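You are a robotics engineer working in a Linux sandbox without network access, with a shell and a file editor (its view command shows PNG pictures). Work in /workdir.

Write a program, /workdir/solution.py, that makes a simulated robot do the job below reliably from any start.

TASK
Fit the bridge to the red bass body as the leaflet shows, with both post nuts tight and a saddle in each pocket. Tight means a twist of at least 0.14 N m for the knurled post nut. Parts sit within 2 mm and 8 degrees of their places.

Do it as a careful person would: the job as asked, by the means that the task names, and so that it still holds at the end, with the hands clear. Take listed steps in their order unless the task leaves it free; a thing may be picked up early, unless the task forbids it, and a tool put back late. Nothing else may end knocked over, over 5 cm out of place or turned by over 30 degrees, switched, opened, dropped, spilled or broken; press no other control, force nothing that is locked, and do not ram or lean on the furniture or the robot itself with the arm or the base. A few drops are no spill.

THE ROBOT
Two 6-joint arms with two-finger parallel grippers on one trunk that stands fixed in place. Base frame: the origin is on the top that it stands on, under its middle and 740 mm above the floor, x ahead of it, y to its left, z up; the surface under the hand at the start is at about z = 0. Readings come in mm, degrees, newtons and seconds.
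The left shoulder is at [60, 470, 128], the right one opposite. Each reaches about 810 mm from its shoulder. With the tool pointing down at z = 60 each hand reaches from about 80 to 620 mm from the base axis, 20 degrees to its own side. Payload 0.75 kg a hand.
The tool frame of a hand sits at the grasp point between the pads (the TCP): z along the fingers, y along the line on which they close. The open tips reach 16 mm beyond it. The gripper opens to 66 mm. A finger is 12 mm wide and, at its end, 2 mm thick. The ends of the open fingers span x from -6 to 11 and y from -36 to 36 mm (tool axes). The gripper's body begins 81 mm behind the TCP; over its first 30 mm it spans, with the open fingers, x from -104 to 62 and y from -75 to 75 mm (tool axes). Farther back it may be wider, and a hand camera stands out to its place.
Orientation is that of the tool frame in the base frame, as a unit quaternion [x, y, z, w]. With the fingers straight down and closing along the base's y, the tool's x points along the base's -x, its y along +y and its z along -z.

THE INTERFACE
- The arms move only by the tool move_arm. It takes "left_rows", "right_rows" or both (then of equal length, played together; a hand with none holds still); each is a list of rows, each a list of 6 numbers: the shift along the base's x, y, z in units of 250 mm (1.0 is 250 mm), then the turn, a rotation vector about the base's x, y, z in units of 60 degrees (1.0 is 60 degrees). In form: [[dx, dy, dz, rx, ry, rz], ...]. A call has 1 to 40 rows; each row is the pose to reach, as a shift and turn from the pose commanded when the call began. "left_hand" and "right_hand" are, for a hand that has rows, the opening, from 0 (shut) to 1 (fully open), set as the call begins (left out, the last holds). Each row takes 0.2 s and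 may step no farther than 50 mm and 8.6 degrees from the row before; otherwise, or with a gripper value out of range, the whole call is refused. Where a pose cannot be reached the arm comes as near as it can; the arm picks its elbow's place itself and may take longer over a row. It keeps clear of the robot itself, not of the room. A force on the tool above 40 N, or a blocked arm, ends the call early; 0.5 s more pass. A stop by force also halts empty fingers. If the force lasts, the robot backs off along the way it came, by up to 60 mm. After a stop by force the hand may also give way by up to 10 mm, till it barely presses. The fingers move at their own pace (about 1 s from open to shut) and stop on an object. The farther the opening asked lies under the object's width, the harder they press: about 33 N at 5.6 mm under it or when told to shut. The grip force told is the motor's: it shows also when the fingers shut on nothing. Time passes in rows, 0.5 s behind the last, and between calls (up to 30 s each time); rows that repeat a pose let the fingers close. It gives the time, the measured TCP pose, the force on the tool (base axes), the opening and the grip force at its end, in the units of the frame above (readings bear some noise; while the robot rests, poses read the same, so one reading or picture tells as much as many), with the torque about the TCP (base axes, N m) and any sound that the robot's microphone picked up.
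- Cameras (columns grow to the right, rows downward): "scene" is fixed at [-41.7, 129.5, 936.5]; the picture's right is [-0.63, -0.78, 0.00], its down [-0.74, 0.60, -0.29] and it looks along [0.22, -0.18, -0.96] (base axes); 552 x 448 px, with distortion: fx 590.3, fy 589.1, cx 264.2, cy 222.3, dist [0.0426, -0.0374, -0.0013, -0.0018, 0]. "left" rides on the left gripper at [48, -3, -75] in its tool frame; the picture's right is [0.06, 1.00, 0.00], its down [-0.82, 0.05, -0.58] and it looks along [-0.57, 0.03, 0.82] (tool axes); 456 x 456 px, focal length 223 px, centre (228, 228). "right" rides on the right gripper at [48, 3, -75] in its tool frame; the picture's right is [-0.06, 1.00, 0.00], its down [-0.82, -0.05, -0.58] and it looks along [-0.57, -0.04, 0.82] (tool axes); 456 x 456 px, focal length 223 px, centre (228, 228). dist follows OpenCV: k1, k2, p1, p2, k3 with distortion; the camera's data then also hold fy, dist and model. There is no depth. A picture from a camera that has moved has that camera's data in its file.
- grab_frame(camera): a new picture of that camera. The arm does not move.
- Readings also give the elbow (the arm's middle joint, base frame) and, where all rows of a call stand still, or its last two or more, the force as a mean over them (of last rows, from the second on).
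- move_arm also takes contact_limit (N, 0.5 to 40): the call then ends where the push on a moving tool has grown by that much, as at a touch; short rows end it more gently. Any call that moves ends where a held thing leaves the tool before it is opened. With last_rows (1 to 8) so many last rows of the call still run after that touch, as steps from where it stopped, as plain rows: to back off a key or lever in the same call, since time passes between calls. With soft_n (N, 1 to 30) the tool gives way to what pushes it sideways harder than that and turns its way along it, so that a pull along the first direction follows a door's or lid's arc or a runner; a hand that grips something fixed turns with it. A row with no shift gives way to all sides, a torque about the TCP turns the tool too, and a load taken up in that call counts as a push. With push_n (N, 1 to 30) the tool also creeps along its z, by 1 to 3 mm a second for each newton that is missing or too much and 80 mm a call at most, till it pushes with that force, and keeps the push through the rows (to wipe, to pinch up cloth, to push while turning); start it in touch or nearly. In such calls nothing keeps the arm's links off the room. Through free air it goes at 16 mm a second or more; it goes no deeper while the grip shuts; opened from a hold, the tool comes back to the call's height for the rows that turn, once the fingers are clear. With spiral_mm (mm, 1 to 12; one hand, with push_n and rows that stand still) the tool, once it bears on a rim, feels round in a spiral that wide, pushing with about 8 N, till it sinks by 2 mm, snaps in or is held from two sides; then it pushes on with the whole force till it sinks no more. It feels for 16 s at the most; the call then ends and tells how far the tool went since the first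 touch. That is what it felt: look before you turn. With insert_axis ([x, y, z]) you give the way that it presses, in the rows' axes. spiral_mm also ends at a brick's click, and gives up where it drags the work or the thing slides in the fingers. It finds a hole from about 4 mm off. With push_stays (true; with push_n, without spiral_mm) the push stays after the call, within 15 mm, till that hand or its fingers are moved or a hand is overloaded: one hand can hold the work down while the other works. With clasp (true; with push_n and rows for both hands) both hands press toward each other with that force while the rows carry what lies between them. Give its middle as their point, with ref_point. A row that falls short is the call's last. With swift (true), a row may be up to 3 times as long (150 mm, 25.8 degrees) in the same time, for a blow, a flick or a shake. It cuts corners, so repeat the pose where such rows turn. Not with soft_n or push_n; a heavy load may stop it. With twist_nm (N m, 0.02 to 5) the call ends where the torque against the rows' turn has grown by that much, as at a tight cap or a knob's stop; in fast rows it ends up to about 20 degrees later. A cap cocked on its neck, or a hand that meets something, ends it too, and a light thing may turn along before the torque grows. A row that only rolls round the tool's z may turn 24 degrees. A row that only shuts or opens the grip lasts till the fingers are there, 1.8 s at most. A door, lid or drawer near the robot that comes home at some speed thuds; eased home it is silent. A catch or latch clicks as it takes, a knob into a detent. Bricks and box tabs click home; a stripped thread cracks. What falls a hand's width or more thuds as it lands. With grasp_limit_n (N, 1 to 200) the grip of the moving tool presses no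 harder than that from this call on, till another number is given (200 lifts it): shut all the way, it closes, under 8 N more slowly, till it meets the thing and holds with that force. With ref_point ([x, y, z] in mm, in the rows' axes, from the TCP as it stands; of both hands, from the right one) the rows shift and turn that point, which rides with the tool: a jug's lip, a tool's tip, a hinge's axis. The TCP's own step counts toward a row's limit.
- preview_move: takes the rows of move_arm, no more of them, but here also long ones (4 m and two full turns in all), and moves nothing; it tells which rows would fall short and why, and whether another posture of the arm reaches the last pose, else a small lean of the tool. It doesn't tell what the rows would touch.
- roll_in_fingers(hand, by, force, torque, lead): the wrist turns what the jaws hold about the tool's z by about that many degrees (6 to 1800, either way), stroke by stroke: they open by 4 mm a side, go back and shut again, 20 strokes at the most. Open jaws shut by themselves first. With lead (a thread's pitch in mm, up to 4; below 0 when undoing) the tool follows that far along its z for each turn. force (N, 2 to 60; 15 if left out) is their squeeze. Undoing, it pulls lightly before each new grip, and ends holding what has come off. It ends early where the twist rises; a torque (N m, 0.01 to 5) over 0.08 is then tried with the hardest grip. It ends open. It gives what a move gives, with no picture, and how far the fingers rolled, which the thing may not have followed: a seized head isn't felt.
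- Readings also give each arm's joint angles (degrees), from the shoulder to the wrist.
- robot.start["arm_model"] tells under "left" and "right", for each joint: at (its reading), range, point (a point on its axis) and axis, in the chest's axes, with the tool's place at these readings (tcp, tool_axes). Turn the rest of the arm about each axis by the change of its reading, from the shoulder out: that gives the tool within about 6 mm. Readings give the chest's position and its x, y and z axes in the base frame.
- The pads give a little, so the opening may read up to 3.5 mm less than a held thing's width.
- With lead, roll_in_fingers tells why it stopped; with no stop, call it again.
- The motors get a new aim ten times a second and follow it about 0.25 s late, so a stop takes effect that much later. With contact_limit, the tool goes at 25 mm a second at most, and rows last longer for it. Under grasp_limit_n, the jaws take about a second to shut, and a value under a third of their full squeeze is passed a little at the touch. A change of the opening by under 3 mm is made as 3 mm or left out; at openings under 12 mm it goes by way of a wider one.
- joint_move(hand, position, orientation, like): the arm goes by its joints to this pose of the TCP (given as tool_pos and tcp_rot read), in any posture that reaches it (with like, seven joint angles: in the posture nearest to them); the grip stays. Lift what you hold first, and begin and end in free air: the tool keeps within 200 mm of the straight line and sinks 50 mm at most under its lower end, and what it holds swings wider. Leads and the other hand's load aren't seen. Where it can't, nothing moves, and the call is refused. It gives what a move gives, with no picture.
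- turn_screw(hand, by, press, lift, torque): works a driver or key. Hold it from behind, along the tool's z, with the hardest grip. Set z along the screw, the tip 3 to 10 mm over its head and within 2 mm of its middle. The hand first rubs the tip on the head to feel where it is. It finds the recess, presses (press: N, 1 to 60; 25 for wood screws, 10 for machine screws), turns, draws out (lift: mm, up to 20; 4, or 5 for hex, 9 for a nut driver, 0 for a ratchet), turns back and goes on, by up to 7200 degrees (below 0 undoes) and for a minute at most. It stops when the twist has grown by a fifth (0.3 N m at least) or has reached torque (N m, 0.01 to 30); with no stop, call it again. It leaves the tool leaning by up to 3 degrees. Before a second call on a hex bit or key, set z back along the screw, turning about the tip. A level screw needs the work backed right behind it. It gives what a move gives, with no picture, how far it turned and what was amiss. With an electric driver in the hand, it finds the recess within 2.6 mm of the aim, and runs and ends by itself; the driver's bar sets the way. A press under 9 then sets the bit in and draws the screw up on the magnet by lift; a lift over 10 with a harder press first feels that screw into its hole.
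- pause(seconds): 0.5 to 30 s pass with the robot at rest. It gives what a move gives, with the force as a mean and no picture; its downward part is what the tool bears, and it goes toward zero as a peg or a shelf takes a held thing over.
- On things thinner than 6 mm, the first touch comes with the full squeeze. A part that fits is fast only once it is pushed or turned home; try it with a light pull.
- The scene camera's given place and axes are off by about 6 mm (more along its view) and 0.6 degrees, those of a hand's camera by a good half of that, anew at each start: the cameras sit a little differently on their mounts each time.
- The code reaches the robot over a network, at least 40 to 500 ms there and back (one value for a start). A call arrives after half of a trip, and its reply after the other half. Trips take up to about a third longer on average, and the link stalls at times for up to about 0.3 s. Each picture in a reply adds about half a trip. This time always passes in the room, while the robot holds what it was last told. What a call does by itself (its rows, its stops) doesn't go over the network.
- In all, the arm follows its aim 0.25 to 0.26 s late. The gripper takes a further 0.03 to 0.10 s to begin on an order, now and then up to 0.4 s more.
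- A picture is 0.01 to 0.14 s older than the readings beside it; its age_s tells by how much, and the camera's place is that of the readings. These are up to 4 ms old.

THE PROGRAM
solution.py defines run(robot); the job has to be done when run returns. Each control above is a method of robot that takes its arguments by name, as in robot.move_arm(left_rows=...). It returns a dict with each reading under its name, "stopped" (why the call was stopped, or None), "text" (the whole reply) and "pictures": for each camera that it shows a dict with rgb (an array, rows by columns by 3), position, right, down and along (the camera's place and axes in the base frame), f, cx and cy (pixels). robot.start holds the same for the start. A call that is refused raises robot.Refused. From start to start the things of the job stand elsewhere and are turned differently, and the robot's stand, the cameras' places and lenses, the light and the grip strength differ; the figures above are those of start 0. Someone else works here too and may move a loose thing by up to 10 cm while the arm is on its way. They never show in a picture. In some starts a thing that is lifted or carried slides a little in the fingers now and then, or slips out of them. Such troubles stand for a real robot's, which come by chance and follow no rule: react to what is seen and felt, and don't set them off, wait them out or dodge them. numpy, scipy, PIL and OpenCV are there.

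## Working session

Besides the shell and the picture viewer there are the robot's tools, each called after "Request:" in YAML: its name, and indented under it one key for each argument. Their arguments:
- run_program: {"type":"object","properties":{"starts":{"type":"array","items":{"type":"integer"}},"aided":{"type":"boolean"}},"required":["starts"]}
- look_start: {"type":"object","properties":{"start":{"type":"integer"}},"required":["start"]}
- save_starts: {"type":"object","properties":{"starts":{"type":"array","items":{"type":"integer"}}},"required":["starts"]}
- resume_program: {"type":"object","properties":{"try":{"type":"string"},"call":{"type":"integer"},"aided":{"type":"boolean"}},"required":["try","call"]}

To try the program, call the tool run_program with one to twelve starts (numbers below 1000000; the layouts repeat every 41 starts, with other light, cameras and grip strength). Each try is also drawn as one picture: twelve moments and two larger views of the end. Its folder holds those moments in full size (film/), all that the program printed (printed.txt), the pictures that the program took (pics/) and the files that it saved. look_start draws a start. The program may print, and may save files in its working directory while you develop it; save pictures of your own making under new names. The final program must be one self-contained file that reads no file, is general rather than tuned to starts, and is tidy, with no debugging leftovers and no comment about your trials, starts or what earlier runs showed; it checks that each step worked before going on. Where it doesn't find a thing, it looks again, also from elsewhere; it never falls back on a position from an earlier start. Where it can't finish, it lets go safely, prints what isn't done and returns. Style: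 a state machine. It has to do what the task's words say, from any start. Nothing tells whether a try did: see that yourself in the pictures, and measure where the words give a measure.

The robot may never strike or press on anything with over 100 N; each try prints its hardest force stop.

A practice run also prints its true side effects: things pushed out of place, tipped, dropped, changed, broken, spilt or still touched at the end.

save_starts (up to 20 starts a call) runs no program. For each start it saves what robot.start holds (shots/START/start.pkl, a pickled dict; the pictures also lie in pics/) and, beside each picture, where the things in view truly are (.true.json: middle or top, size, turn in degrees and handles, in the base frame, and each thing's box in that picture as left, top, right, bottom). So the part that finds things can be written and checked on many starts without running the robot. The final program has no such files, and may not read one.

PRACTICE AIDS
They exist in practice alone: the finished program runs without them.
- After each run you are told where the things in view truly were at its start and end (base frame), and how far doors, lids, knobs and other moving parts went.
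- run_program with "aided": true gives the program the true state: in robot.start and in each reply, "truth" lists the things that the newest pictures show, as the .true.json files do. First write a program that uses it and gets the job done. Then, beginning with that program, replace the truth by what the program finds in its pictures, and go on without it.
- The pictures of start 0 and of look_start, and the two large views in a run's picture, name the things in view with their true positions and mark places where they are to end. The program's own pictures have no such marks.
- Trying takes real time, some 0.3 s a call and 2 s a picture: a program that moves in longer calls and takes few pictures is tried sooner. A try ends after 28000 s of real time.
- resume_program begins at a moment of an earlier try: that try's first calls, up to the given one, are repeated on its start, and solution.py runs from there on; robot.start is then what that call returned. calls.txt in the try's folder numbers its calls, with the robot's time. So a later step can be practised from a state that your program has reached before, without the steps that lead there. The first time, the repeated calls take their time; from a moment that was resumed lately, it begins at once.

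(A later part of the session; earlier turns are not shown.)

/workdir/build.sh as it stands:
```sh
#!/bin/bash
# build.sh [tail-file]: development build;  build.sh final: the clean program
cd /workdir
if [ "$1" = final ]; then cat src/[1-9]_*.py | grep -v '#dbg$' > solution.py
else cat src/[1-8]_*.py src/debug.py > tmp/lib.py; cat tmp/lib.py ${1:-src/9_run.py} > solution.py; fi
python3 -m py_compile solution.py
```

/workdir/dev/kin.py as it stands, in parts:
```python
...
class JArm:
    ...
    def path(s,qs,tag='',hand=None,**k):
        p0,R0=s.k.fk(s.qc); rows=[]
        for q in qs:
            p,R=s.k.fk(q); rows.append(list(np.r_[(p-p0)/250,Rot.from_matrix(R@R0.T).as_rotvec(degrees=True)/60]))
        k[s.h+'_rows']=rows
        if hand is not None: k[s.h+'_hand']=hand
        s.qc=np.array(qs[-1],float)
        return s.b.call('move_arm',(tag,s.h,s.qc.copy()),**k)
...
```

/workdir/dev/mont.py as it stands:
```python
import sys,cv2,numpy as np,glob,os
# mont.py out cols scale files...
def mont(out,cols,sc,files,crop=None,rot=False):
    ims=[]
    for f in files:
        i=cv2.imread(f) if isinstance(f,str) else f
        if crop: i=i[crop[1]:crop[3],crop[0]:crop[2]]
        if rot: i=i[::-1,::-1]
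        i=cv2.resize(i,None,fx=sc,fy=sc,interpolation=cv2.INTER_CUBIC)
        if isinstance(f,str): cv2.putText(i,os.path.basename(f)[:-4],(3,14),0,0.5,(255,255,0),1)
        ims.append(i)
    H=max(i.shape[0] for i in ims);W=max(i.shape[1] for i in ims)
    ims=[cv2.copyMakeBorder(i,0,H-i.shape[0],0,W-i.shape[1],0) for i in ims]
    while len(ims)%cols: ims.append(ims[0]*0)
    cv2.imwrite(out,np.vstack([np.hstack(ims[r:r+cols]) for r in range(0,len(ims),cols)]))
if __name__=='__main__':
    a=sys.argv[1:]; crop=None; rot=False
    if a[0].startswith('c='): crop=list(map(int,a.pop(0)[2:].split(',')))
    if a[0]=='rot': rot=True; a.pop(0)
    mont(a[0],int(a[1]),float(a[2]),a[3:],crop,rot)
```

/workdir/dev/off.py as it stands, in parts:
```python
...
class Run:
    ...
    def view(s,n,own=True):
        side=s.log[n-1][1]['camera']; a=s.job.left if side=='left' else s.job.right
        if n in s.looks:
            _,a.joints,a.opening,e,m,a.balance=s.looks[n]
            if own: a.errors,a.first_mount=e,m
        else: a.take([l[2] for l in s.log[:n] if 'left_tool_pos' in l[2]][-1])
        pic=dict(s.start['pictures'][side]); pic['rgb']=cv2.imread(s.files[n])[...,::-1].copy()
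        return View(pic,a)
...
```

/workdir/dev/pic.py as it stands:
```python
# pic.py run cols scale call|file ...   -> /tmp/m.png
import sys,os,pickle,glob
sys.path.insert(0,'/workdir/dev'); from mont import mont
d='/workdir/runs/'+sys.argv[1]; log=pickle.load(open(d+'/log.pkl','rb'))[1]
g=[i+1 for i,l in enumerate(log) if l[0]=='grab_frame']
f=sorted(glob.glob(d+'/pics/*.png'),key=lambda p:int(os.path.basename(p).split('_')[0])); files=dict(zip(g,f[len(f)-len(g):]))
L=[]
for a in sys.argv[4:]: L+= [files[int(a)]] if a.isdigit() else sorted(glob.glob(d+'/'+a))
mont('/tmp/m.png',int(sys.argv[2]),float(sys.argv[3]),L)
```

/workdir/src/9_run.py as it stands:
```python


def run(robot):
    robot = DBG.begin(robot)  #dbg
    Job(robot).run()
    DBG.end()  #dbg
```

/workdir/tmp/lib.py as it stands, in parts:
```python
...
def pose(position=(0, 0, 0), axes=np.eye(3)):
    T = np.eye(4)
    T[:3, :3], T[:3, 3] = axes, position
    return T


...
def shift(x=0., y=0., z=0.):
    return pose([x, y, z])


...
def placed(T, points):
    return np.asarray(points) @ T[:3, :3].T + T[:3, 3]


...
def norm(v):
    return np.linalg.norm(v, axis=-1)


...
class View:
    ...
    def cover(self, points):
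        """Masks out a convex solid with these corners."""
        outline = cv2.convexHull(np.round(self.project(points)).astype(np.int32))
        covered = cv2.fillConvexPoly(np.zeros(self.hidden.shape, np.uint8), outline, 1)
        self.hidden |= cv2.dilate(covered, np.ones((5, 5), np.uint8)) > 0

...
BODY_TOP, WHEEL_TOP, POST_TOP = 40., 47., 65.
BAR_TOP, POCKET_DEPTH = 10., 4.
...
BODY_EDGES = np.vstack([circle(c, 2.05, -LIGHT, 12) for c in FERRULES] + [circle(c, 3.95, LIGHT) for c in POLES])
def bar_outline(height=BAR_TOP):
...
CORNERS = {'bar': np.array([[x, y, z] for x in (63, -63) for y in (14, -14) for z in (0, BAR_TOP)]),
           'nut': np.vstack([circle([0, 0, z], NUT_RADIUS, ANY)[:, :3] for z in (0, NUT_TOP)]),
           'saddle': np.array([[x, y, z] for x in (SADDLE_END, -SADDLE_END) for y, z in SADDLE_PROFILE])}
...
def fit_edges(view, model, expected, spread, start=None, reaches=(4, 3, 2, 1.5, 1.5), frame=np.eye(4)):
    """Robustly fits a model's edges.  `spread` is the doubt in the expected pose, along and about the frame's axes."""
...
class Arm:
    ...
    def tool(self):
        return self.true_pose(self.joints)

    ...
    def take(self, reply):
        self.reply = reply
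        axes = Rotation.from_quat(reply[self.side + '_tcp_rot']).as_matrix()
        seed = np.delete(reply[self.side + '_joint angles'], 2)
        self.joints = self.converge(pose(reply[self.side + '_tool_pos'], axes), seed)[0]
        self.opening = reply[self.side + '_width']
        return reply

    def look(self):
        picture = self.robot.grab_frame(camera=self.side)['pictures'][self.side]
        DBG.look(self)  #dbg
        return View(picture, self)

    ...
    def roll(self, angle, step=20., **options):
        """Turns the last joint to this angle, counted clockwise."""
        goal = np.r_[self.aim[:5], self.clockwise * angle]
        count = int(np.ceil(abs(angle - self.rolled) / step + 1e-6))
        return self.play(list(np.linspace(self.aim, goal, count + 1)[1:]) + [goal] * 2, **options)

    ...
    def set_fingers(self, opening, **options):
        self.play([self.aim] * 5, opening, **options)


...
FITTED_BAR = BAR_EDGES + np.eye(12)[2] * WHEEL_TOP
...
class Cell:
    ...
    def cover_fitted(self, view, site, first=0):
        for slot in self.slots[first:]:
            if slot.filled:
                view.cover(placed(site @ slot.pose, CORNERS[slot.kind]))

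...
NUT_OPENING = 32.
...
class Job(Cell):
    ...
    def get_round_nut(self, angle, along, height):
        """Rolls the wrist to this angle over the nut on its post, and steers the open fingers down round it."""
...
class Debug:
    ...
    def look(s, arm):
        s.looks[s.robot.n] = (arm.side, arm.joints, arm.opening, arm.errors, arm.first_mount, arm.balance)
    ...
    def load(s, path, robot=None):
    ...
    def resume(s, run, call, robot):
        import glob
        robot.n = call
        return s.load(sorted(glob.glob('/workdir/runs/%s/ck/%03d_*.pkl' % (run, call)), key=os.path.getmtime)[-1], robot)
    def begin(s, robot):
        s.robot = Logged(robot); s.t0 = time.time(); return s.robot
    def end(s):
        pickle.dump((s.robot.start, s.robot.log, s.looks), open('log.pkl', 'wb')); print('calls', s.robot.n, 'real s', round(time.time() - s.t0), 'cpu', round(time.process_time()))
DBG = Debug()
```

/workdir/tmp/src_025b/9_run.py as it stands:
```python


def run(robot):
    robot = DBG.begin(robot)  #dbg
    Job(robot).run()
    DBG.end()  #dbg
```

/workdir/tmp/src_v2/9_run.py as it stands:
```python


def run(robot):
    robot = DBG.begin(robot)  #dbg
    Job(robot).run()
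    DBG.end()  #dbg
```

```bash
cd /workdir && sed -n '/== start_nut 1/,/== screw 1/p' runs/029_start28/trace.txt | head -30 | cut -c1-190; sed -n '/== approach 2/,/== start_nut 2/p' runs/029_start28/trace.txt | grep -v "  land" | head -30| cut -c1-190; head -30 runs/029_start28/trace.txt | grep -A1 errors | cut -c1-250; python3 dev/pic.py 029_start28 3 0.9 104 257 terrain.png film/01* film/02* film/04*; ls runs/029_start28/film; grep -E "^(105|107|258) " runs/029_start28/calls.txt
```

```text
#94 == start_nut 1
#97 in hand 47 0.92 0.92 change [-0.28  0.03  0.12  0.04 -0.74  0.  ] at [-0.58  0.15 19.05] width 17.1
#97 site 93 0.92 [ 1.12 -0.62  0.71 -0.29  0.18 -0.24]
#97 part from place [   0.51   -0.35   26.45    1.63   -3.24 -152.25] ('TRUE', [434.0, 10.0, 89.0], -121.0, 4)
#99   land [ 0.02 -0.69 -3.68  0.06  0.17 -0.03]
#100   land [-0.68  0.31  3.22 -0.07 -0.28 -0.01]
#101   land [-1.2   0.47  2.69 -0.07 -0.28  0.09]
#102   land [ 1.98 -0.52 -6.93  0.1   0.68 -0.04]
#103   land [ 0.71  0.22  0.03  0.11  0.02 -0.02]
#104 in hand 49 1.0 1.0 change [-1.78  0.02 -0.64 -0.24 -1.88 -0.01] at [-2.36  0.17 18.41] width 16.7
#104 site 88 0.99 [-1.25  2.5   0.8  -0.07  0.04  0.36]
#104 part from place [   0.46   -0.42   11.8    -0.31    0.63 -152.37] ('TRUE', [433.0, 12.0, 75.0], -75.0, 1)
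#105 pressed [ 0.75  0.51 13.02 -2.42 -2.02  0.15]
   #107 move_arm {} stopped: stopped in row 11 (left hand): the force on the tool passed its limit at 40 N (the readings are from after the stop); the commanded pose is now the measured one 
Setback: the left arm: stopped in row 11 (left hand): the force on the tool passed its limit at 40 N (the readings are from after the stop); the commanded pose is now the measured one
#107 == recover 1
#110 == choose 1
#110 == screw 1
#249 == approach 2
#249 plan nut left 10.9 False [54.8  97.27 17.22 -3.14 11.72 29.89]
#251 measure nut 54 0.81 0.81 [50.6  94.25  0.01  0.05  0.03  0.  ] ('TRUE', [57.0, 94.0, 5.0], -72.0, 0)
#251 plan nut left 10.2 False [55.98 97.35 17.23 -3.14 11.72 29.89]
#253 measure nut 58 0.79 0.79 [50.32 94.26 -0.13  0.1   0.05  0.  ] ('TRUE', [57.0, 94.0, 5.0], -72.0, 0)
#253 plan nut left 10.2 False [55.7  97.36 17.09 -3.14 11.72 29.89]
#255 measure nut 57 0.79 0.79 [50.34 93.98  0.05  0.1   0.14 -0.  ] ('TRUE', [57.0, 94.0, 5.0], -72.0, 0)
#255 plan nut left 10.2 False [55.72 97.07 17.28 -3.14 11.72 29.89]
#255 == grasp 2
#257 measure nut 50 0.69 0.69 [50.67 94.48 -1.11  0.05  0.08 -0.  ] 
   #262 move_arm {} stopped: stopped in row 5 (left hand): the force on the tool passed its limit at 40 N (the readings are from after the stop); the commanded pose is now the measured one |
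Setback: the left arm: stopped in row 5 (left hand): the force on the tool passed its limit at 40 N (the readings are from after the stop); the commanded pose is now the measured one
#262 == recover 2
#264 == choose 2
#264 == examine 2
#267 tight route 18.6 20
#270 tight route 4.1 20
#273 judge [(0.9, 0, 0, 3), (0.89, 0, 0, 3), (0.88, 0, 0, 3), (0.88, 0, 0, 3), (0.47, 90, 0, 5), (0.44, 90, 0, 4), (0.41, 90, 0, 5)] [50.46 93.64 -0.57  0.07  0.11  6.88] ('TRUE', [57.0, 93.
#273 == approach 2
#273 plan nut left 13.4 False [52.9  99.35 16.65 -7.   10.6  66.62]
#275 measure nut 64 0.93 0.93 [50.81 93.65 -1.19  0.18  0.21  6.88] ('TRUE', [57.0, 93.0, 5.0], -71.0, 0)
#275 plan nut left 12.3 False [53.26 99.35 16.03 -7.   10.6  66.62]
#275 == grasp 2
#277 measure nut 58 0.82 0.82 [50.52 93.68 -0.33 -0.04  0.2   6.88] 
#279 measure nut 51 0.72 0.72 [50.39 93.88 -0.49  0.07  0.25  6.88] 
#279 grasp off [ 0.42 -0.27  0.76 -0.54 -0.28 -0.11]
#282 in hand 40 0.85 0.85 change [-0.32  0.08  0.16  0.21 -0.14  0.05] at [ 2.49  0.08 19.07] width 16.7
#282 == set_down 2
#282 spot 0.5 [100. 100.   0.]
#284 in hand 35 0.76 0.76 change [-0.01  0.02  0.03  0.32 -0.17  0.07] at [ 2.48  0.1  19.09] width 16.7
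left errors [ 0.06 -0.18  0.44 -1.44  2.07  1.27  0.05  0.15  0.64  0.   -0.   -0.04 -0.12  0.06 -0.  ]
right errors [ 0.93  0.01 -0.02 -0.59 -0.09  2.05 -0.05 -0.15 -0.21 -0.03 -0.03 -0.01  0.16 -0.29  0.01]
body [375.99  14.64   0.43] parts [('saddle', 448, 282, 0), ('saddle', 427, 201, 0), ('saddle', 264, 129, 0), ('saddle', 221, 208, 0), ('bar', 335, 202, 7), ('nut', 49, 94, 0), ('nut', 477, 232, 0)]
00_0s.png
01_61s.png
02_101s.png
03_185s.png
04_316s.png
05_456s.png
06_728s.png
07_947s.png
08_1168s.png
09_1440s.png
10_1682s.png
11_2060s.png
105 402.4 s move_arm
107 413.4 s move_arm
258 905.2 s move_arm
```

View /tmp/m.png

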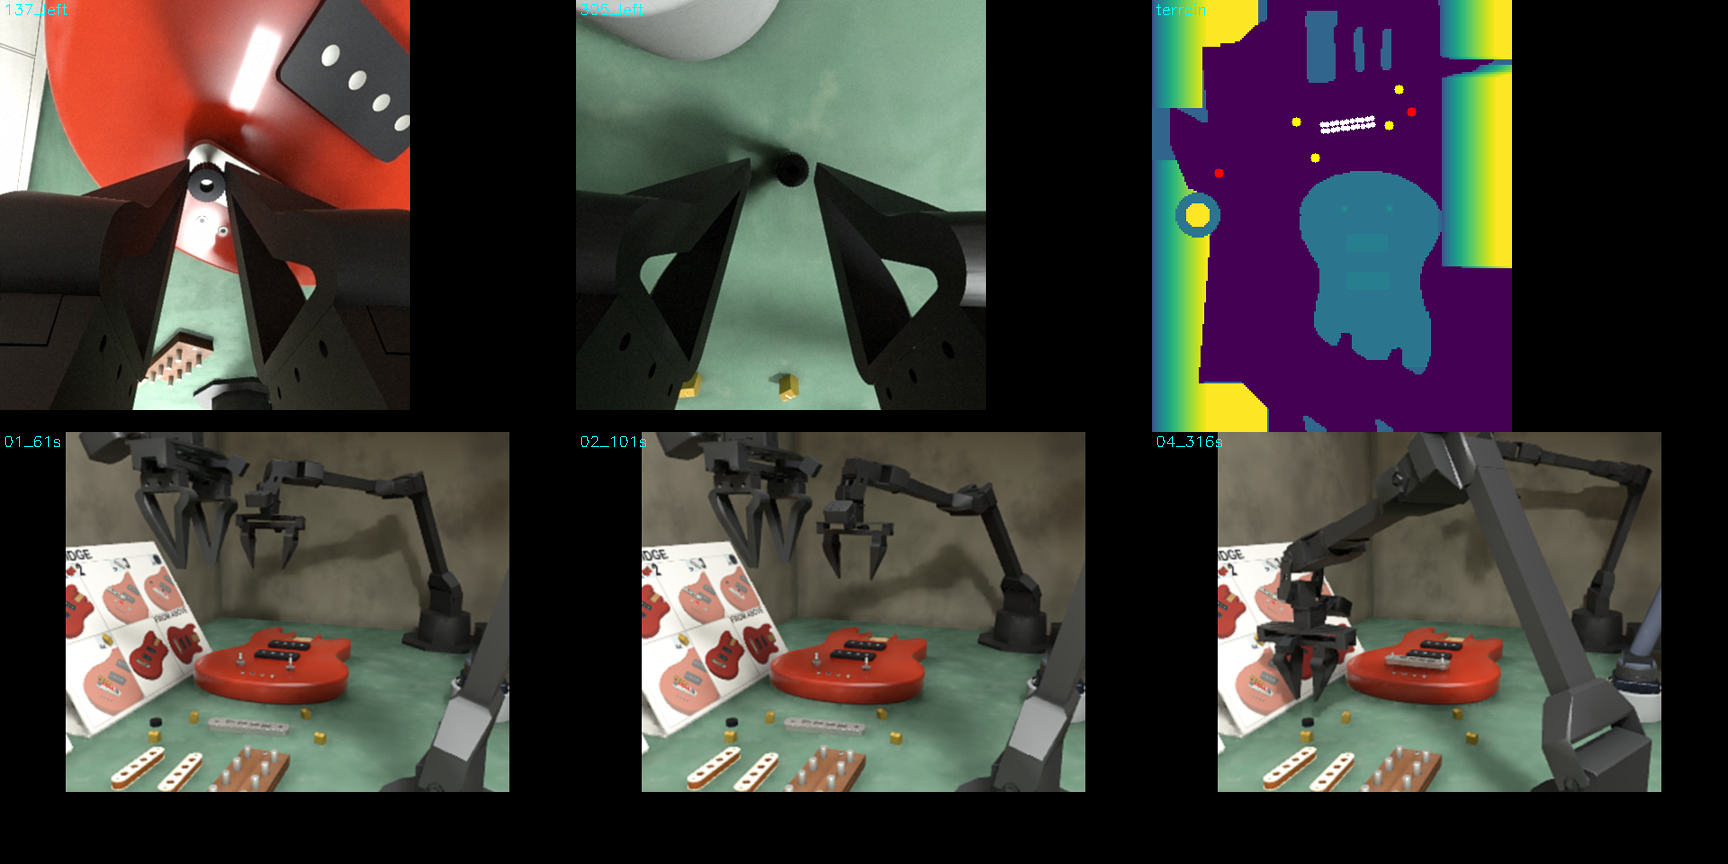

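```bash
cd /workdir && python3 - <<'E'
import pickle,numpy as np
np.set_printoptions(precision=1,suppress=True,linewidth=200)
st,log,_=pickle.load(open('/workdir/runs/029_start28/log.pkl','rb'))
for n in list(range(98,110))+list(range(256,264)):
    name,k,o=log[n-1]
    if name!='move_arm': continue
    r=np.array(k['left_rows'])
    extra=[l for l in o['text'].split('\n') if not l.startswith(('left_','right_','chest','clock','left joints'))]
    print(n,len(r),r[-1]*([250]*3+[60]*3),np.array(o['left_tool_pos']),'F',np.array(o['left_wrist_force']),np.array(o['left_joint angles']),o['clock'],[e[:150] for e in extra])
print(st['arm_model']['left']['range'])
E
python3 - <<'E'
import cv2
a=cv2.imread('/workdir/runs/029_start28/film/07_947s.png'); print(a.shape)
E
python3 dev/pic.py 029_start28 2 1.6 film/07* film/10*
```

```text
98 28 [ 1.2 -0.7 -8.6  0.   0.4  0.1] [428.3   3.7  94.5] F [-0.9  1.7  0. ] [ 51.1  52.5   0.   31.9   1.8  89.5 167.9] 362.0 []
99 27 [ 0.8  0.5 -5.8  0.5  0.4  0.1] [428.7   4.1  84.9] F [ 10.7 -11.7   1.9] [ 51.   53.7   0.   31.4   1.9  89.7 167.9] 368.3 []
100 27 [ 0.2  0.2  1.5 -0.  -0.1  0. ] [429.7   4.3  91.9] F [ 5.  -6.1  1.1] [ 51.   53.2   0.   30.9   1.7  90.  167.9] 374.5 []
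101 27 [-0.2  0.1 -1.3  0.1  0.1  0. ] [430.1   3.9  91.4] F [ 5.  -6.   2.1] [ 51.   53.7   0.   30.    1.8  90.5 168. ] 380.8 []
102 27 [-0.3  0.3 -1.1  0.1  0.1 -0. ] [428.    5.8  81.5] F [ 4.7 -7.2 -1.4] [ 51.   53.6   0.   32.2   1.7  89.5 167.9] 387.0 []
103 27 [ 0.4 -0.4  2.9 -0.2 -0.2  0. ] [429.1   5.3  88.6] F [-1.   0.9 -1.9] [ 50.9  53.1   0.   31.7   1.9  89.7 167.8] 393.3 []
105 38 [-0.3  0.3 -8.1  0.8  0.3 -0. ] [429.9   5.4  89.7] F [-0.9 -0.2  1.8] [ 51.   53.2   0.   31.4   1.5  89.9 168. ] 402.4 []
106 36 [-0.  -0.   0.  -1.2  2.5 24. ] [428.7   4.4  82.5] F [ 6.9 -9.2  1.9] [  51.1   53.8    0.    31.5    1.5   89.6 -167.9] 410.5 []
107 18 [-0.2 -0.7  8.  -0.5 -0.5 -0. ] [429.    5.9  81.8] F [ 6.1 -7.6  2.1] [  51.1   53.8    0.    31.7    1.2   89.7 -167.8] 413.4 ['stops so far: 1, the hardest at 40 N', 'stopped in row 11 (left hand): the force on the tool passed its limit at 40 N (the readings are from after the stop); the commanded pose is now the me']
108 5 [0. 0. 0. 0. 0. 0.] [429.    5.9  81.2] F [ 4.5 -6.   1.1] [  51.1   53.8    0.    31.8    1.3   89.6 -167.9] 415.3 ['stops so far: 1, the hardest at 40 N']
109 5 [0. 0. 0. 0. 0. 0.] [429.    6.   81.3] F [-0.8  0.5  0.1] [  51.1   53.8    0.    31.9    1.3   89.6 -167.9] 417.3 ['stops so far: 1, the hardest at 40 N']
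256 25 [ -4.5  -0.9 -26.3  -0.    0.    0.2] [56.6 81.5 31.7] F [-0.3  0.  -0.8] [ 84.6  12.5   0.  114.9  16.2  46.4 103.8] 898.0 ['stops so far: 1, the hardest at 40 N']
258 29 [ -1.6   1.6 -14.9  -0.1  -0.1   0.2] [56.7 78.1 27.7] F [ 3.2  1.6 17.5] [ 84.5  12.8   0.  115.6  17.2  43.9 102.9] 905.2 ['stops so far: 1, the hardest at 40 N']
259 27 [-0.5  3.4 -4.2  0.5 -0.1 -0.1] [56.5 78.5 27.8] F [ 1.6  1.7 21.9] [ 84.5  12.5   0.  116.1  17.3  43.3 103.3] 911.5 ['stops so far: 1, the hardest at 40 N']
260 27 [-0.4  3.3 -4.2  0.6 -0.1 -0.3] [56.4 78.4 27.8] F [ 2.7  4.1 27.7] [ 84.6  12.5   0.  116.1  17.1  43.2 103.5] 917.7 ['stops so far: 1, the hardest at 40 N']
261 27 [-0.4  3.4 -4.1  0.7 -0.  -0.3] [56.4 78.7 27.8] F [ 1.5  3.1 30.7] [ 84.6  12.4   0.  116.4  17.5  42.9 102.9] 924.0 ['stops so far: 1, the hardest at 40 N']
262 27 [-0.4  3.4 -4.   0.8 -0.1 -0.2] [56.9 78.5 28. ] F [ 1.4 -1.5  1.8] [ 84.4  12.3   0.  116.4  17.6  42.9 102.8] 925.8 ['stops so far: 2, the hardest at 40 N', 'stopped in row 5 (left hand): the force on the tool passed its limit at 40 N (the readings are from after the stop); the commanded pose is now the mea']
263 5 [0. 0. 0. 0. 0. 0.] [56.9 78.6 28. ] F [ 0.7 -0.5  1.3] [ 84.4  12.3   0.  116.4  17.7  42.9 102.8] 927.6 ['stops so far: 2, the hardest at 40 N']
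[[-175.0, 175.0], [-104.0, 70.0], [0.0, 0.0], [2.0, 178.0], [-175.0, 175.0], [-105.0, 126.0], [-175.0, 175.0]]
(400, 640, 3)
```

View /tmp/m.png

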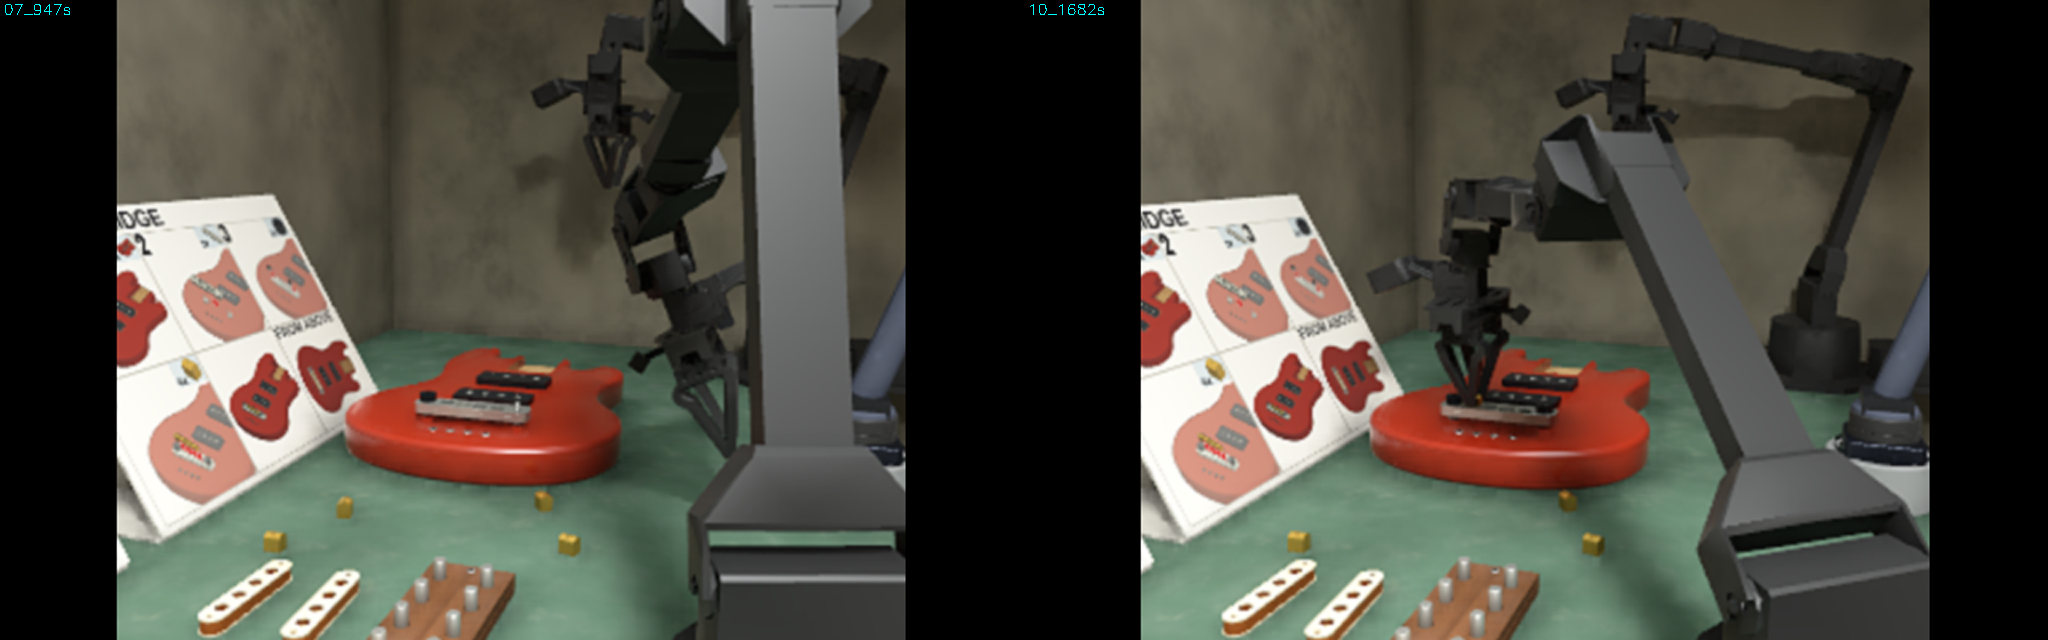

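```bash
cd /workdir && python3 dev/pic.py 029_start28 2 1 518 dbg/518_saddle.png && cp /tmp/m.png /tmp/a.png; python3 dev/pic.py 029_start14 2 1 170 dbg/170_site.png && cp /tmp/m.png /tmp/b.png;  python3 dev/pic.py 029_start10 2 1 351 dbg/351_held.png && cp /tmp/m.png /tmp/c.png; python3 dev/mont.py /tmp/m.png 2 0.9 /tmp/a.png /tmp/b.png /tmp/c.png; grep -h "turned" runs/02[459]_start*/trace.txt | tr -d '[]' | awk '{printf "%s ", $5}'; python3 - <<'E'
import pickle,re,glob,numpy as np
F=[]
for d in glob.glob('/workdir/runs/029_start*'):
    log=pickle.load(open(d+'/log.pkl','rb'))[1]
    for m in re.finditer(r'#(\d+)   land \[(.*)\]',open(d+'/trace.txt').read()):
        n=int(m.group(1)); k,o=log[n-1][1:]; s='left' if 'left_rows' in k else 'right'
        F.append([o[s+'_wrist_force'][2]]+[float(x) for x in m.group(2).split()][:3])
F=np.array(F); print(); print(len(F),np.percentile(F[:,0],[0,1,10,50,90,97,99,100])); print(F[F[:,0]>7]); print(np.percentile(np.abs(F[:,1:]),[50,90,99],axis=0))
E
```

```text
3.27 4.14 4.14 3.55 4.68 3.77 5.12 2.54 3.36 4.03 4.3 3.78 5.63 3.19 4.42 4.78 3.34 3. 3.79 5.97 3.94 6.11 3.55 3.88 2.4 2.98 3.23 4.47 4.89 4.01 4.1 2.92 
357 [-4.9   -4.4   -2.3   -0.7    1.1    2.    10.948 30.7  ]
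[[17.5  -5.49  8.49  8.89]
 [21.9  -5.59  8.06  8.88]
 [27.7  -5.75  8.1   8.81]
 [30.7  -5.64  7.86  8.77]]
[[0.51   0.43   0.87  ]
 [1.364  1.2    2.76  ]
 [4.314  4.92   8.5012]]
```

View /tmp/m.png

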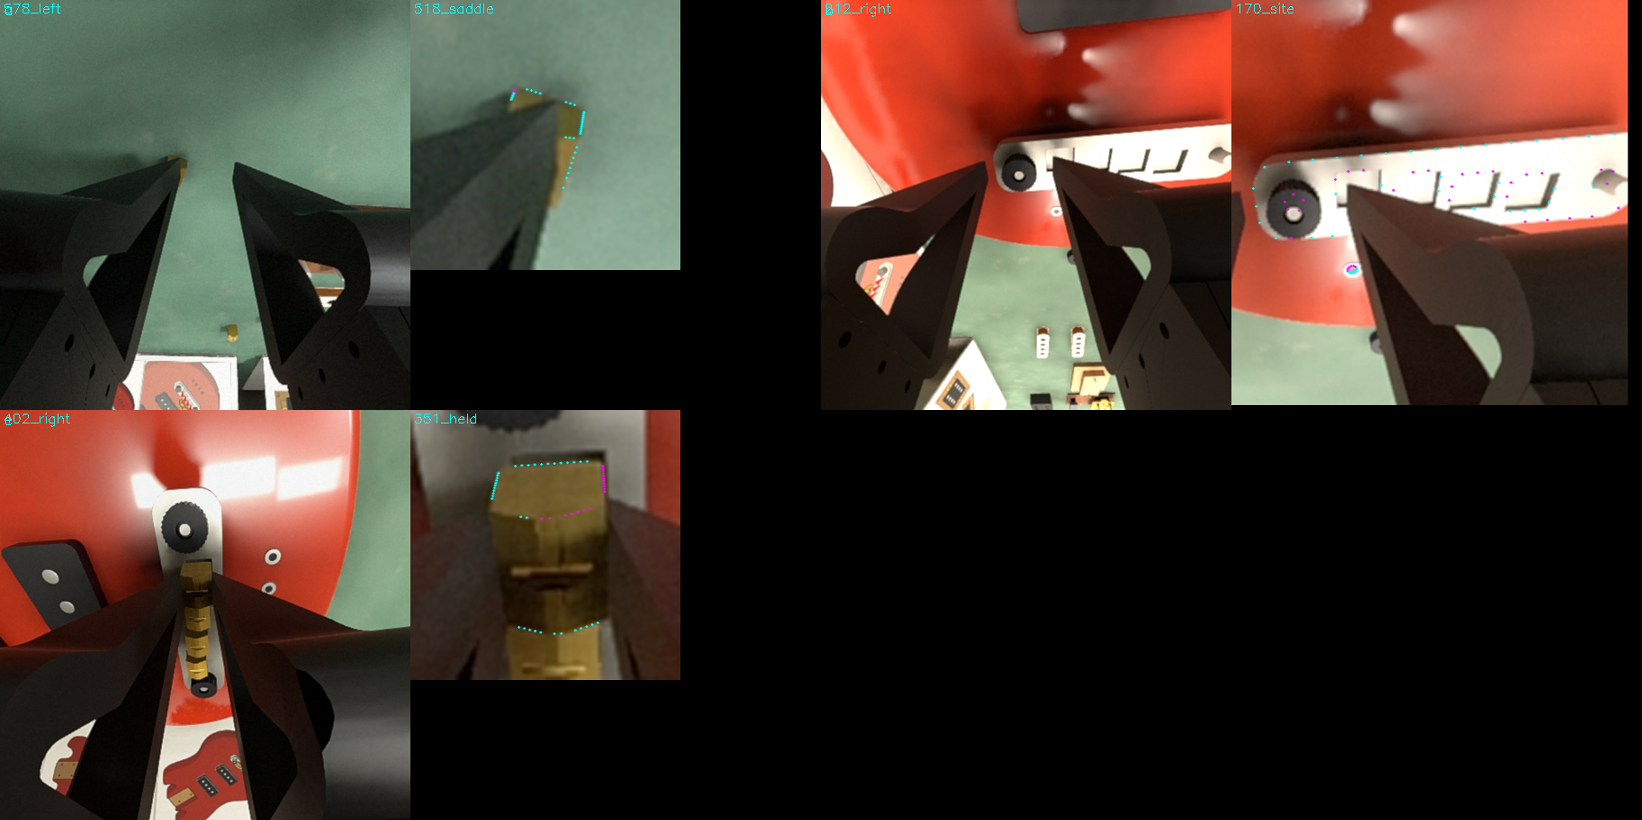

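```bash
cd /workdir && cat > tmp/s5.py <<'E'
exec(open('/workdir/dev/off.py').read())
import re
DBG.quiet=True
OUT=bar_outline(WHEEL_TOP+BAR_TOP)
def site(j,v,edges):
    j.cover_fitted(v,j.body.pose,1); fits=[]
    for x, y in sorted(np.mgrid[-8:9:4, -8:9:4].reshape(2, -1).T.tolist(), key=norm):
        fits.append(fit_edges(v, lambda eye: edges, j.body.pose @ shift(x, y), [3, 3, 1.5, 0.3, 0.3, 1.5],reaches=(6, 4, 3, 2, 1.5, 1.5)))
        if fits[-1].share > 0.8: break
    return max(fits,key=lambda f:f.matched)
R=[]
for d in ['029_start%d'%s for s in (28,7,13,10,21,14)]+['025_start17','025_start34']:
    r=Run(d); tr=open(r.d+'/trace.txt').read(); sites={int(x) for x in re.findall(r'#(\d+) site',tr)}
    cks=sorted(glob.glob(r.d+'/ck/*.pkl'),key=os.path.getmtime); ns=[int(os.path.basename(g).split('_')[0]) for g in cks]
    for f,n,nxt in zip(cks,ns,ns[1:]+[9999]):
        G=[g for g in r.grabs if n<g<=nxt and g in sites]
        if not G: continue
        j=DBG.load(f)
        if not j.slots[0].filled or not j.body: continue
        for g in G:
            res=[]
            for E in (np.vstack([BODY_EDGES,FITTED_BAR[::3]]),np.vstack([BODY_EDGES,OUT]),BODY_EDGES):
                v=r.view(g)
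                if j.held is not None: v.cover(placed(v.tool@j.held,CORNERS[j.slot.kind]))
                elif j.slot.kind=='nut': v.cover(placed(j.body.pose@j.slot.pose@shift(z=2),CORNERS['nut']))
                res.append(site(j,v,E))
            p=[(x.pose@j.slot.pose)[:3,3] for x in res]
            R.append([int(d.split('start')[1]),g]+[y for x in res for y in (x.matched,x.share)]+[norm((p[0]-p[1])[:2]),norm((p[0]-p[2])[:2]),norm((p[1]-p[2])[:2]),(p[1]-p[0])[2]])
R=np.array(R); print(len(R)); print(np.percentile(R[:,2:],[0,1,5,50,95,99,100],axis=0))
print(R[np.argsort(R[:,4])[:6]]); print(R[np.argsort(R[:,5])[:6]]); print(R[np.argsort(-R[:,8])[:6]])
E
python3 tmp/s5.py; grep -h -A1 "start_nut\|pressed" runs/02[459]_start*/trace.txt | grep -B1 turned | grep pressed | tr -d '[]' | awk '{printf "%s ", $5}'
```

```text
3.98 6.09 4.92 4.71 5.98 4.21 5.92 3.29 4.64 5.37 6.26 5.55 6.58 3.81 5.31 5.75 4.14 3.7 4.67 5.83 4.59 6.17 5.07 4.48 3.2 4. 4.13 5.36 5.4 4.31 4.4 4.02 Traceback (most recent call last):
  File "/workdir/tmp/s5.py", line 25, in <module>
    elif j.slot.kind=='nut': v.cover(placed(j.body.pose@j.slot.pose@shift(z=2),CORNERS['nut']))
         ^^^^^^^^^^^
AttributeError: 'NoneType' object has no attribute 'kind'
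```

```bash
cd /workdir && sed -i 's/        if not j.slots\[0\].filled or not j.body: continue/        if not j.slots[0].filled or not j.body: continue\n        j.slot=j.slot or j.slots[-1]/' tmp/s5.py && python3 tmp/s5.py
```

```text
Still running in the background as job /tmp/bash_jobs.1000/6b4362f31580 (pid 6390).
```

```bash
cd /workdir && cat /tmp/bash_jobs.1000/6b4362f31580/stdout /tmp/bash_jobs.1000/6b4362f31580/stderr; ps aux | grep s5.py | head -3; uptime; env | grep -i thread
```

```text
agent     6548  0.0  0.0   4320  2636 ?        S    00:29   0:00 grep s5.py
 00:29:52 up  5:49,  0 users,  load average: 1.03, 1.03, 0.89
```

```bash
cd /workdir && cat > dev/x7.py <<'E'
def run(robot):
    import traceback
    robot = DBG.begin(robot); job = DBG.resume('029_start28', 493, robot); arm = job.fitter; DBG.quiet = True
    def yaw():
        arm.look(); T = [t for t in robot.log[-1][2]['truth'] if 'nut' in t['name']]
        return min(T, key=lambda t: norm(np.array(t['centre']) - arm.tool[:3, 3]))['yaw']
    try:
        job.slot = job.slots[2]
        job.get_round_nut(-150, 2.2, 2.2); print('yaw', yaw())
        for step in (1.5, 4, 10, 20):
            for thr in (0.14, 0.17, 0.2, 0.24, 0.3):
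                if arm.rolled > 90:
                    arm.set_fingers(NUT_OPENING); job.get_round_nut(-150, 2.2, 2.2)
                arm.set_fingers(0); a = arm.rolled
                st = arm.roll(arm.rolled + 60, step, twist_nm=thr)
                print('step', step, 'thr', thr, bool(st), round(arm.rolled - a), 'yaw', yaw())
                if not st: break
        arm.set_fingers(NUT_OPENING); job.get_round_nut(0, 2.2, 2.2)
        r = arm.take(robot.roll_in_fingers(hand=arm.side, by=200, force=60, torque=0.3, lead=1.0))
        print([l for l in r['text'].split('\n') if not l.startswith(('left_', 'right_', 'chest'))], yaw())
    except Exception: traceback.print_exc()
    DBG.end()
E
ls runs/029_start28/ck | grep -A3 "^46"; cat /tmp/bash_jobs.1000/6b4362f31580/stdout
```

```text
461_tighten.pkl
493_approach.pkl
493_choose.pkl
497_grasp.pkl
```

```bash
cd /workdir && ./build.sh dev/x7.py
```

```text
(no output)
```

Request:
resume_program:
  try: "029_start28"
  call: 493
  aided: true

```text
start 28: the program ran to its end; ended at 1752 s after 36 calls; force stops 2, the hardest at 40 N; side effects: br nut1 is still touched; picture: runs/030_start28/film.png
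truly, at the start (base frame, mm): bridge bar middle [343.0, 199.0, 5.0], turned -83.0 degrees; brass saddle middle [229.0, 206.0, 8.0], turned -106.0 degrees; brass saddle middle [435.0, 198.0, 8.0], turned 16.0 degrees; brass saddle middle [457.0, 278.0, 8.0], turned 93.0 degrees; brass saddle middle [272.0, 127.0, 8.0], turned 40.0 degrees; knurled post nut middle [486.0, 228.0, 5.0], turned 31.0 degrees; pole piece middle [301.0, 343.0, 19.0], turned 90.0 degrees; pole piece middle [301.0, 309.0, 19.0], turned 90.0 degrees; pole piece middle [301.0, 377.0, 19.0], turned 90.0 degrees; wound coil middle [368.0, 360.0, 6.0], turned -88.0 degrees; pole piece middle [265.0, 343.0, 19.0], turned 90.0 degrees; pole piece middle [265.0, 309.0, 19.0], turned 90.0 degrees; wound coil middle [428.0, 360.0, 6.0], turned -93.0 degrees; pole piece middle [301.0, 411.0, 19.0], turned 90.0 degrees; pole piece middle [265.0, 377.0, 19.0], turned 90.0 degrees; red bass body middle [383.0, -124.0, 32.0], turned -90.0 degrees
truly, at the end (base frame, mm): bridge bar middle [359.0, 15.0, 52.0], turned -86.0 degrees; brass saddle middle [229.0, 206.0, 8.0], turned -106.0 degrees; brass saddle middle [435.0, 198.0, 8.0], turned 16.0 degrees; brass saddle middle [457.0, 278.0, 8.0], turned 93.0 degrees; brass saddle middle [272.0, 127.0, 8.0], turned 40.0 degrees; knurled post nut middle [309.0, 10.0, 62.0], turned -30.0 degrees; knurled post nut middle [409.0, 18.0, 62.0], turned -66.0 degrees; red bass body middle [369.0, -120.0, 32.0], turned -86.0 degrees; pole piece middle [301.0, 309.0, 19.0], turned 90.0 degrees; pole piece middle [265.0, 309.0, 19.0], turned 90.0 degrees; bridge leaflet middle [643.0, 87.0, 133.0], turned -90.0 degrees; pole piece middle [301.0, 343.0, 19.0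], turned 90.0 degrees; pole piece middle [265.0, 343.0, 19.0], turned 90.0 degrees; wound coil middle [368.0, 360.0, 6.0], turned -88.0 degrees; wound coil middle [428.0, 360.0, 6.0], turned -93.0 degrees; pole piece middle [301.0, 377.0, 19.0], turned 90.0 degrees
yaw -34.0
   #503 move_arm {'twist_nm': 0.14} stopped: stopped in row 18 (left hand): the torque grew by the amount asked; the commanded pose is now the measured one | 
step 1.5 thr 0.14 True 24 yaw -34.0
   #506 move_arm {'twist_nm': 0.17} stopped: stopped in row 39 (left hand): the held thing left the tool; the commanded pose is now the measured one | 
step 1.5 thr 0.17 True 54 yaw -34.0
   #509 move_arm {'twist_nm': 0.2} stopped: None | 
   #510 move_arm {'twist_nm': 0.2} stopped: None | 
step 1.5 thr 0.2 False 60 yaw -34.0
   #513 move_arm {'twist_nm': 0.14} stopped: None | 
step 4 thr 0.14 False 60 yaw -69.0
   #516 move_arm {'twist_nm': 0.14} stopped: None | 
step 10 thr 0.14 False 60 yaw -34.0
Traceback (most recent call last):
  File "solution.py", line 1838, in run
    arm.set_fingers(NUT_OPENING); job.get_round_nut(-150, 2.2, 2.2)
                                  ~~~~~~~~~~~~~~~~~^^^^^^^^^^^^^^^^
  File "solution.py", line 1649, in get_round_nut
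    raise Setback('the fingers do not get round the nut')
<run_path>.Setback: the fingers do not get round the nut
calls 529 real s 174 cpu 9
```

```bash
cat /tmp/bash_jobs.1000/6b4362f31580/stdout /tmp/bash_jobs.1000/6b4362f31580/stderr
```

```text
315
[[ 26.     0.57  43.     0.74   1.     0.25   0.     0.02   0.    -0.46]
 [ 31.14   0.69  50.28   0.76   3.     0.33   0.01   0.04   0.02  -0.26]
 [ 41.7    0.77  59.     0.81   4.7    0.73   0.02   0.06   0.08  -0.18]
 [ 99.     0.9  112.     0.92  65.     1.     0.08   0.22   0.26   0.06]
 [154.6    0.98 196.     0.99 112.     1.     0.57   1.26   1.49   0.96]
 [186.04   1.   245.9    1.   163.3    1.     3.05   6.17   5.78   1.7 ]
 [204.     1.   264.     1.   176.     1.     3.18   6.47   6.51   1.91]]
[[ 13.   175.    26.     0.7   43.     0.74  12.     0.71   0.7    0.52   0.54   0.55]
 [ 13.    89.    27.     0.69  45.     0.74  14.     0.74   0.63   0.71   0.56   0.64]
 [ 13.   259.    31.     0.86  49.     0.83  20.     0.95   0.18   0.78   0.93   0.23]
 [ 13.   132.    30.     0.81  50.     0.85  19.     0.9    0.57   0.94   0.89   0.59]
 [ 13.   299.    34.     0.74  52.     0.79  16.     0.67   0.45   0.74   1.15   1.72]
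 [ 13.   217.    32.     0.84  54.     0.87  18.     0.95   0.17   0.7    0.82   0.32]]
[[ 13.    89.    27.     0.69  45.     0.74  14.     0.74   0.63   0.71   0.56   0.64]
 [ 13.   175.    26.     0.7   43.     0.74  12.     0.71   0.7    0.52   0.54   0.55]
 [ 14.   213.    71.     0.72  93.     0.74  44.     0.79   0.56   0.3    0.73   0.88]
 [ 14.   162.    70.     0.79  87.     0.76  46.     0.88   0.22   0.45   0.46   0.15]
 [ 17.   186.    48.     0.77  57.     0.76   4.     1.     3.13   0.84   3.52   1.63]
 [ 17.   165.    50.     0.78  57.     0.76   2.     1.     3.08   1.54   4.46   1.71]]
[[ 17.   128.    48.     0.77  61.     0.79   4.     0.44   3.18   2.98   2.2    1.58]
 [ 17.   161.    50.     0.81  64.     0.8    4.     0.33   3.18   6.19   5.78   1.47]
 [ 17.   186.    48.     0.77  57.     0.76   4.     1.     3.13   0.84   3.52   1.63]
 [ 17.   165.    50.     0.78  57.     0.76   2.     1.     3.08   1.54   4.46   1.71]
 [ 17.   118.    51.     0.81  68.     0.82   4.     0.33   2.92   6.47   5.97   1.18]
 [ 17.   106.    49.     0.8   63.     0.82   4.     0.33   2.75   4.98   2.69   1.24]]
```

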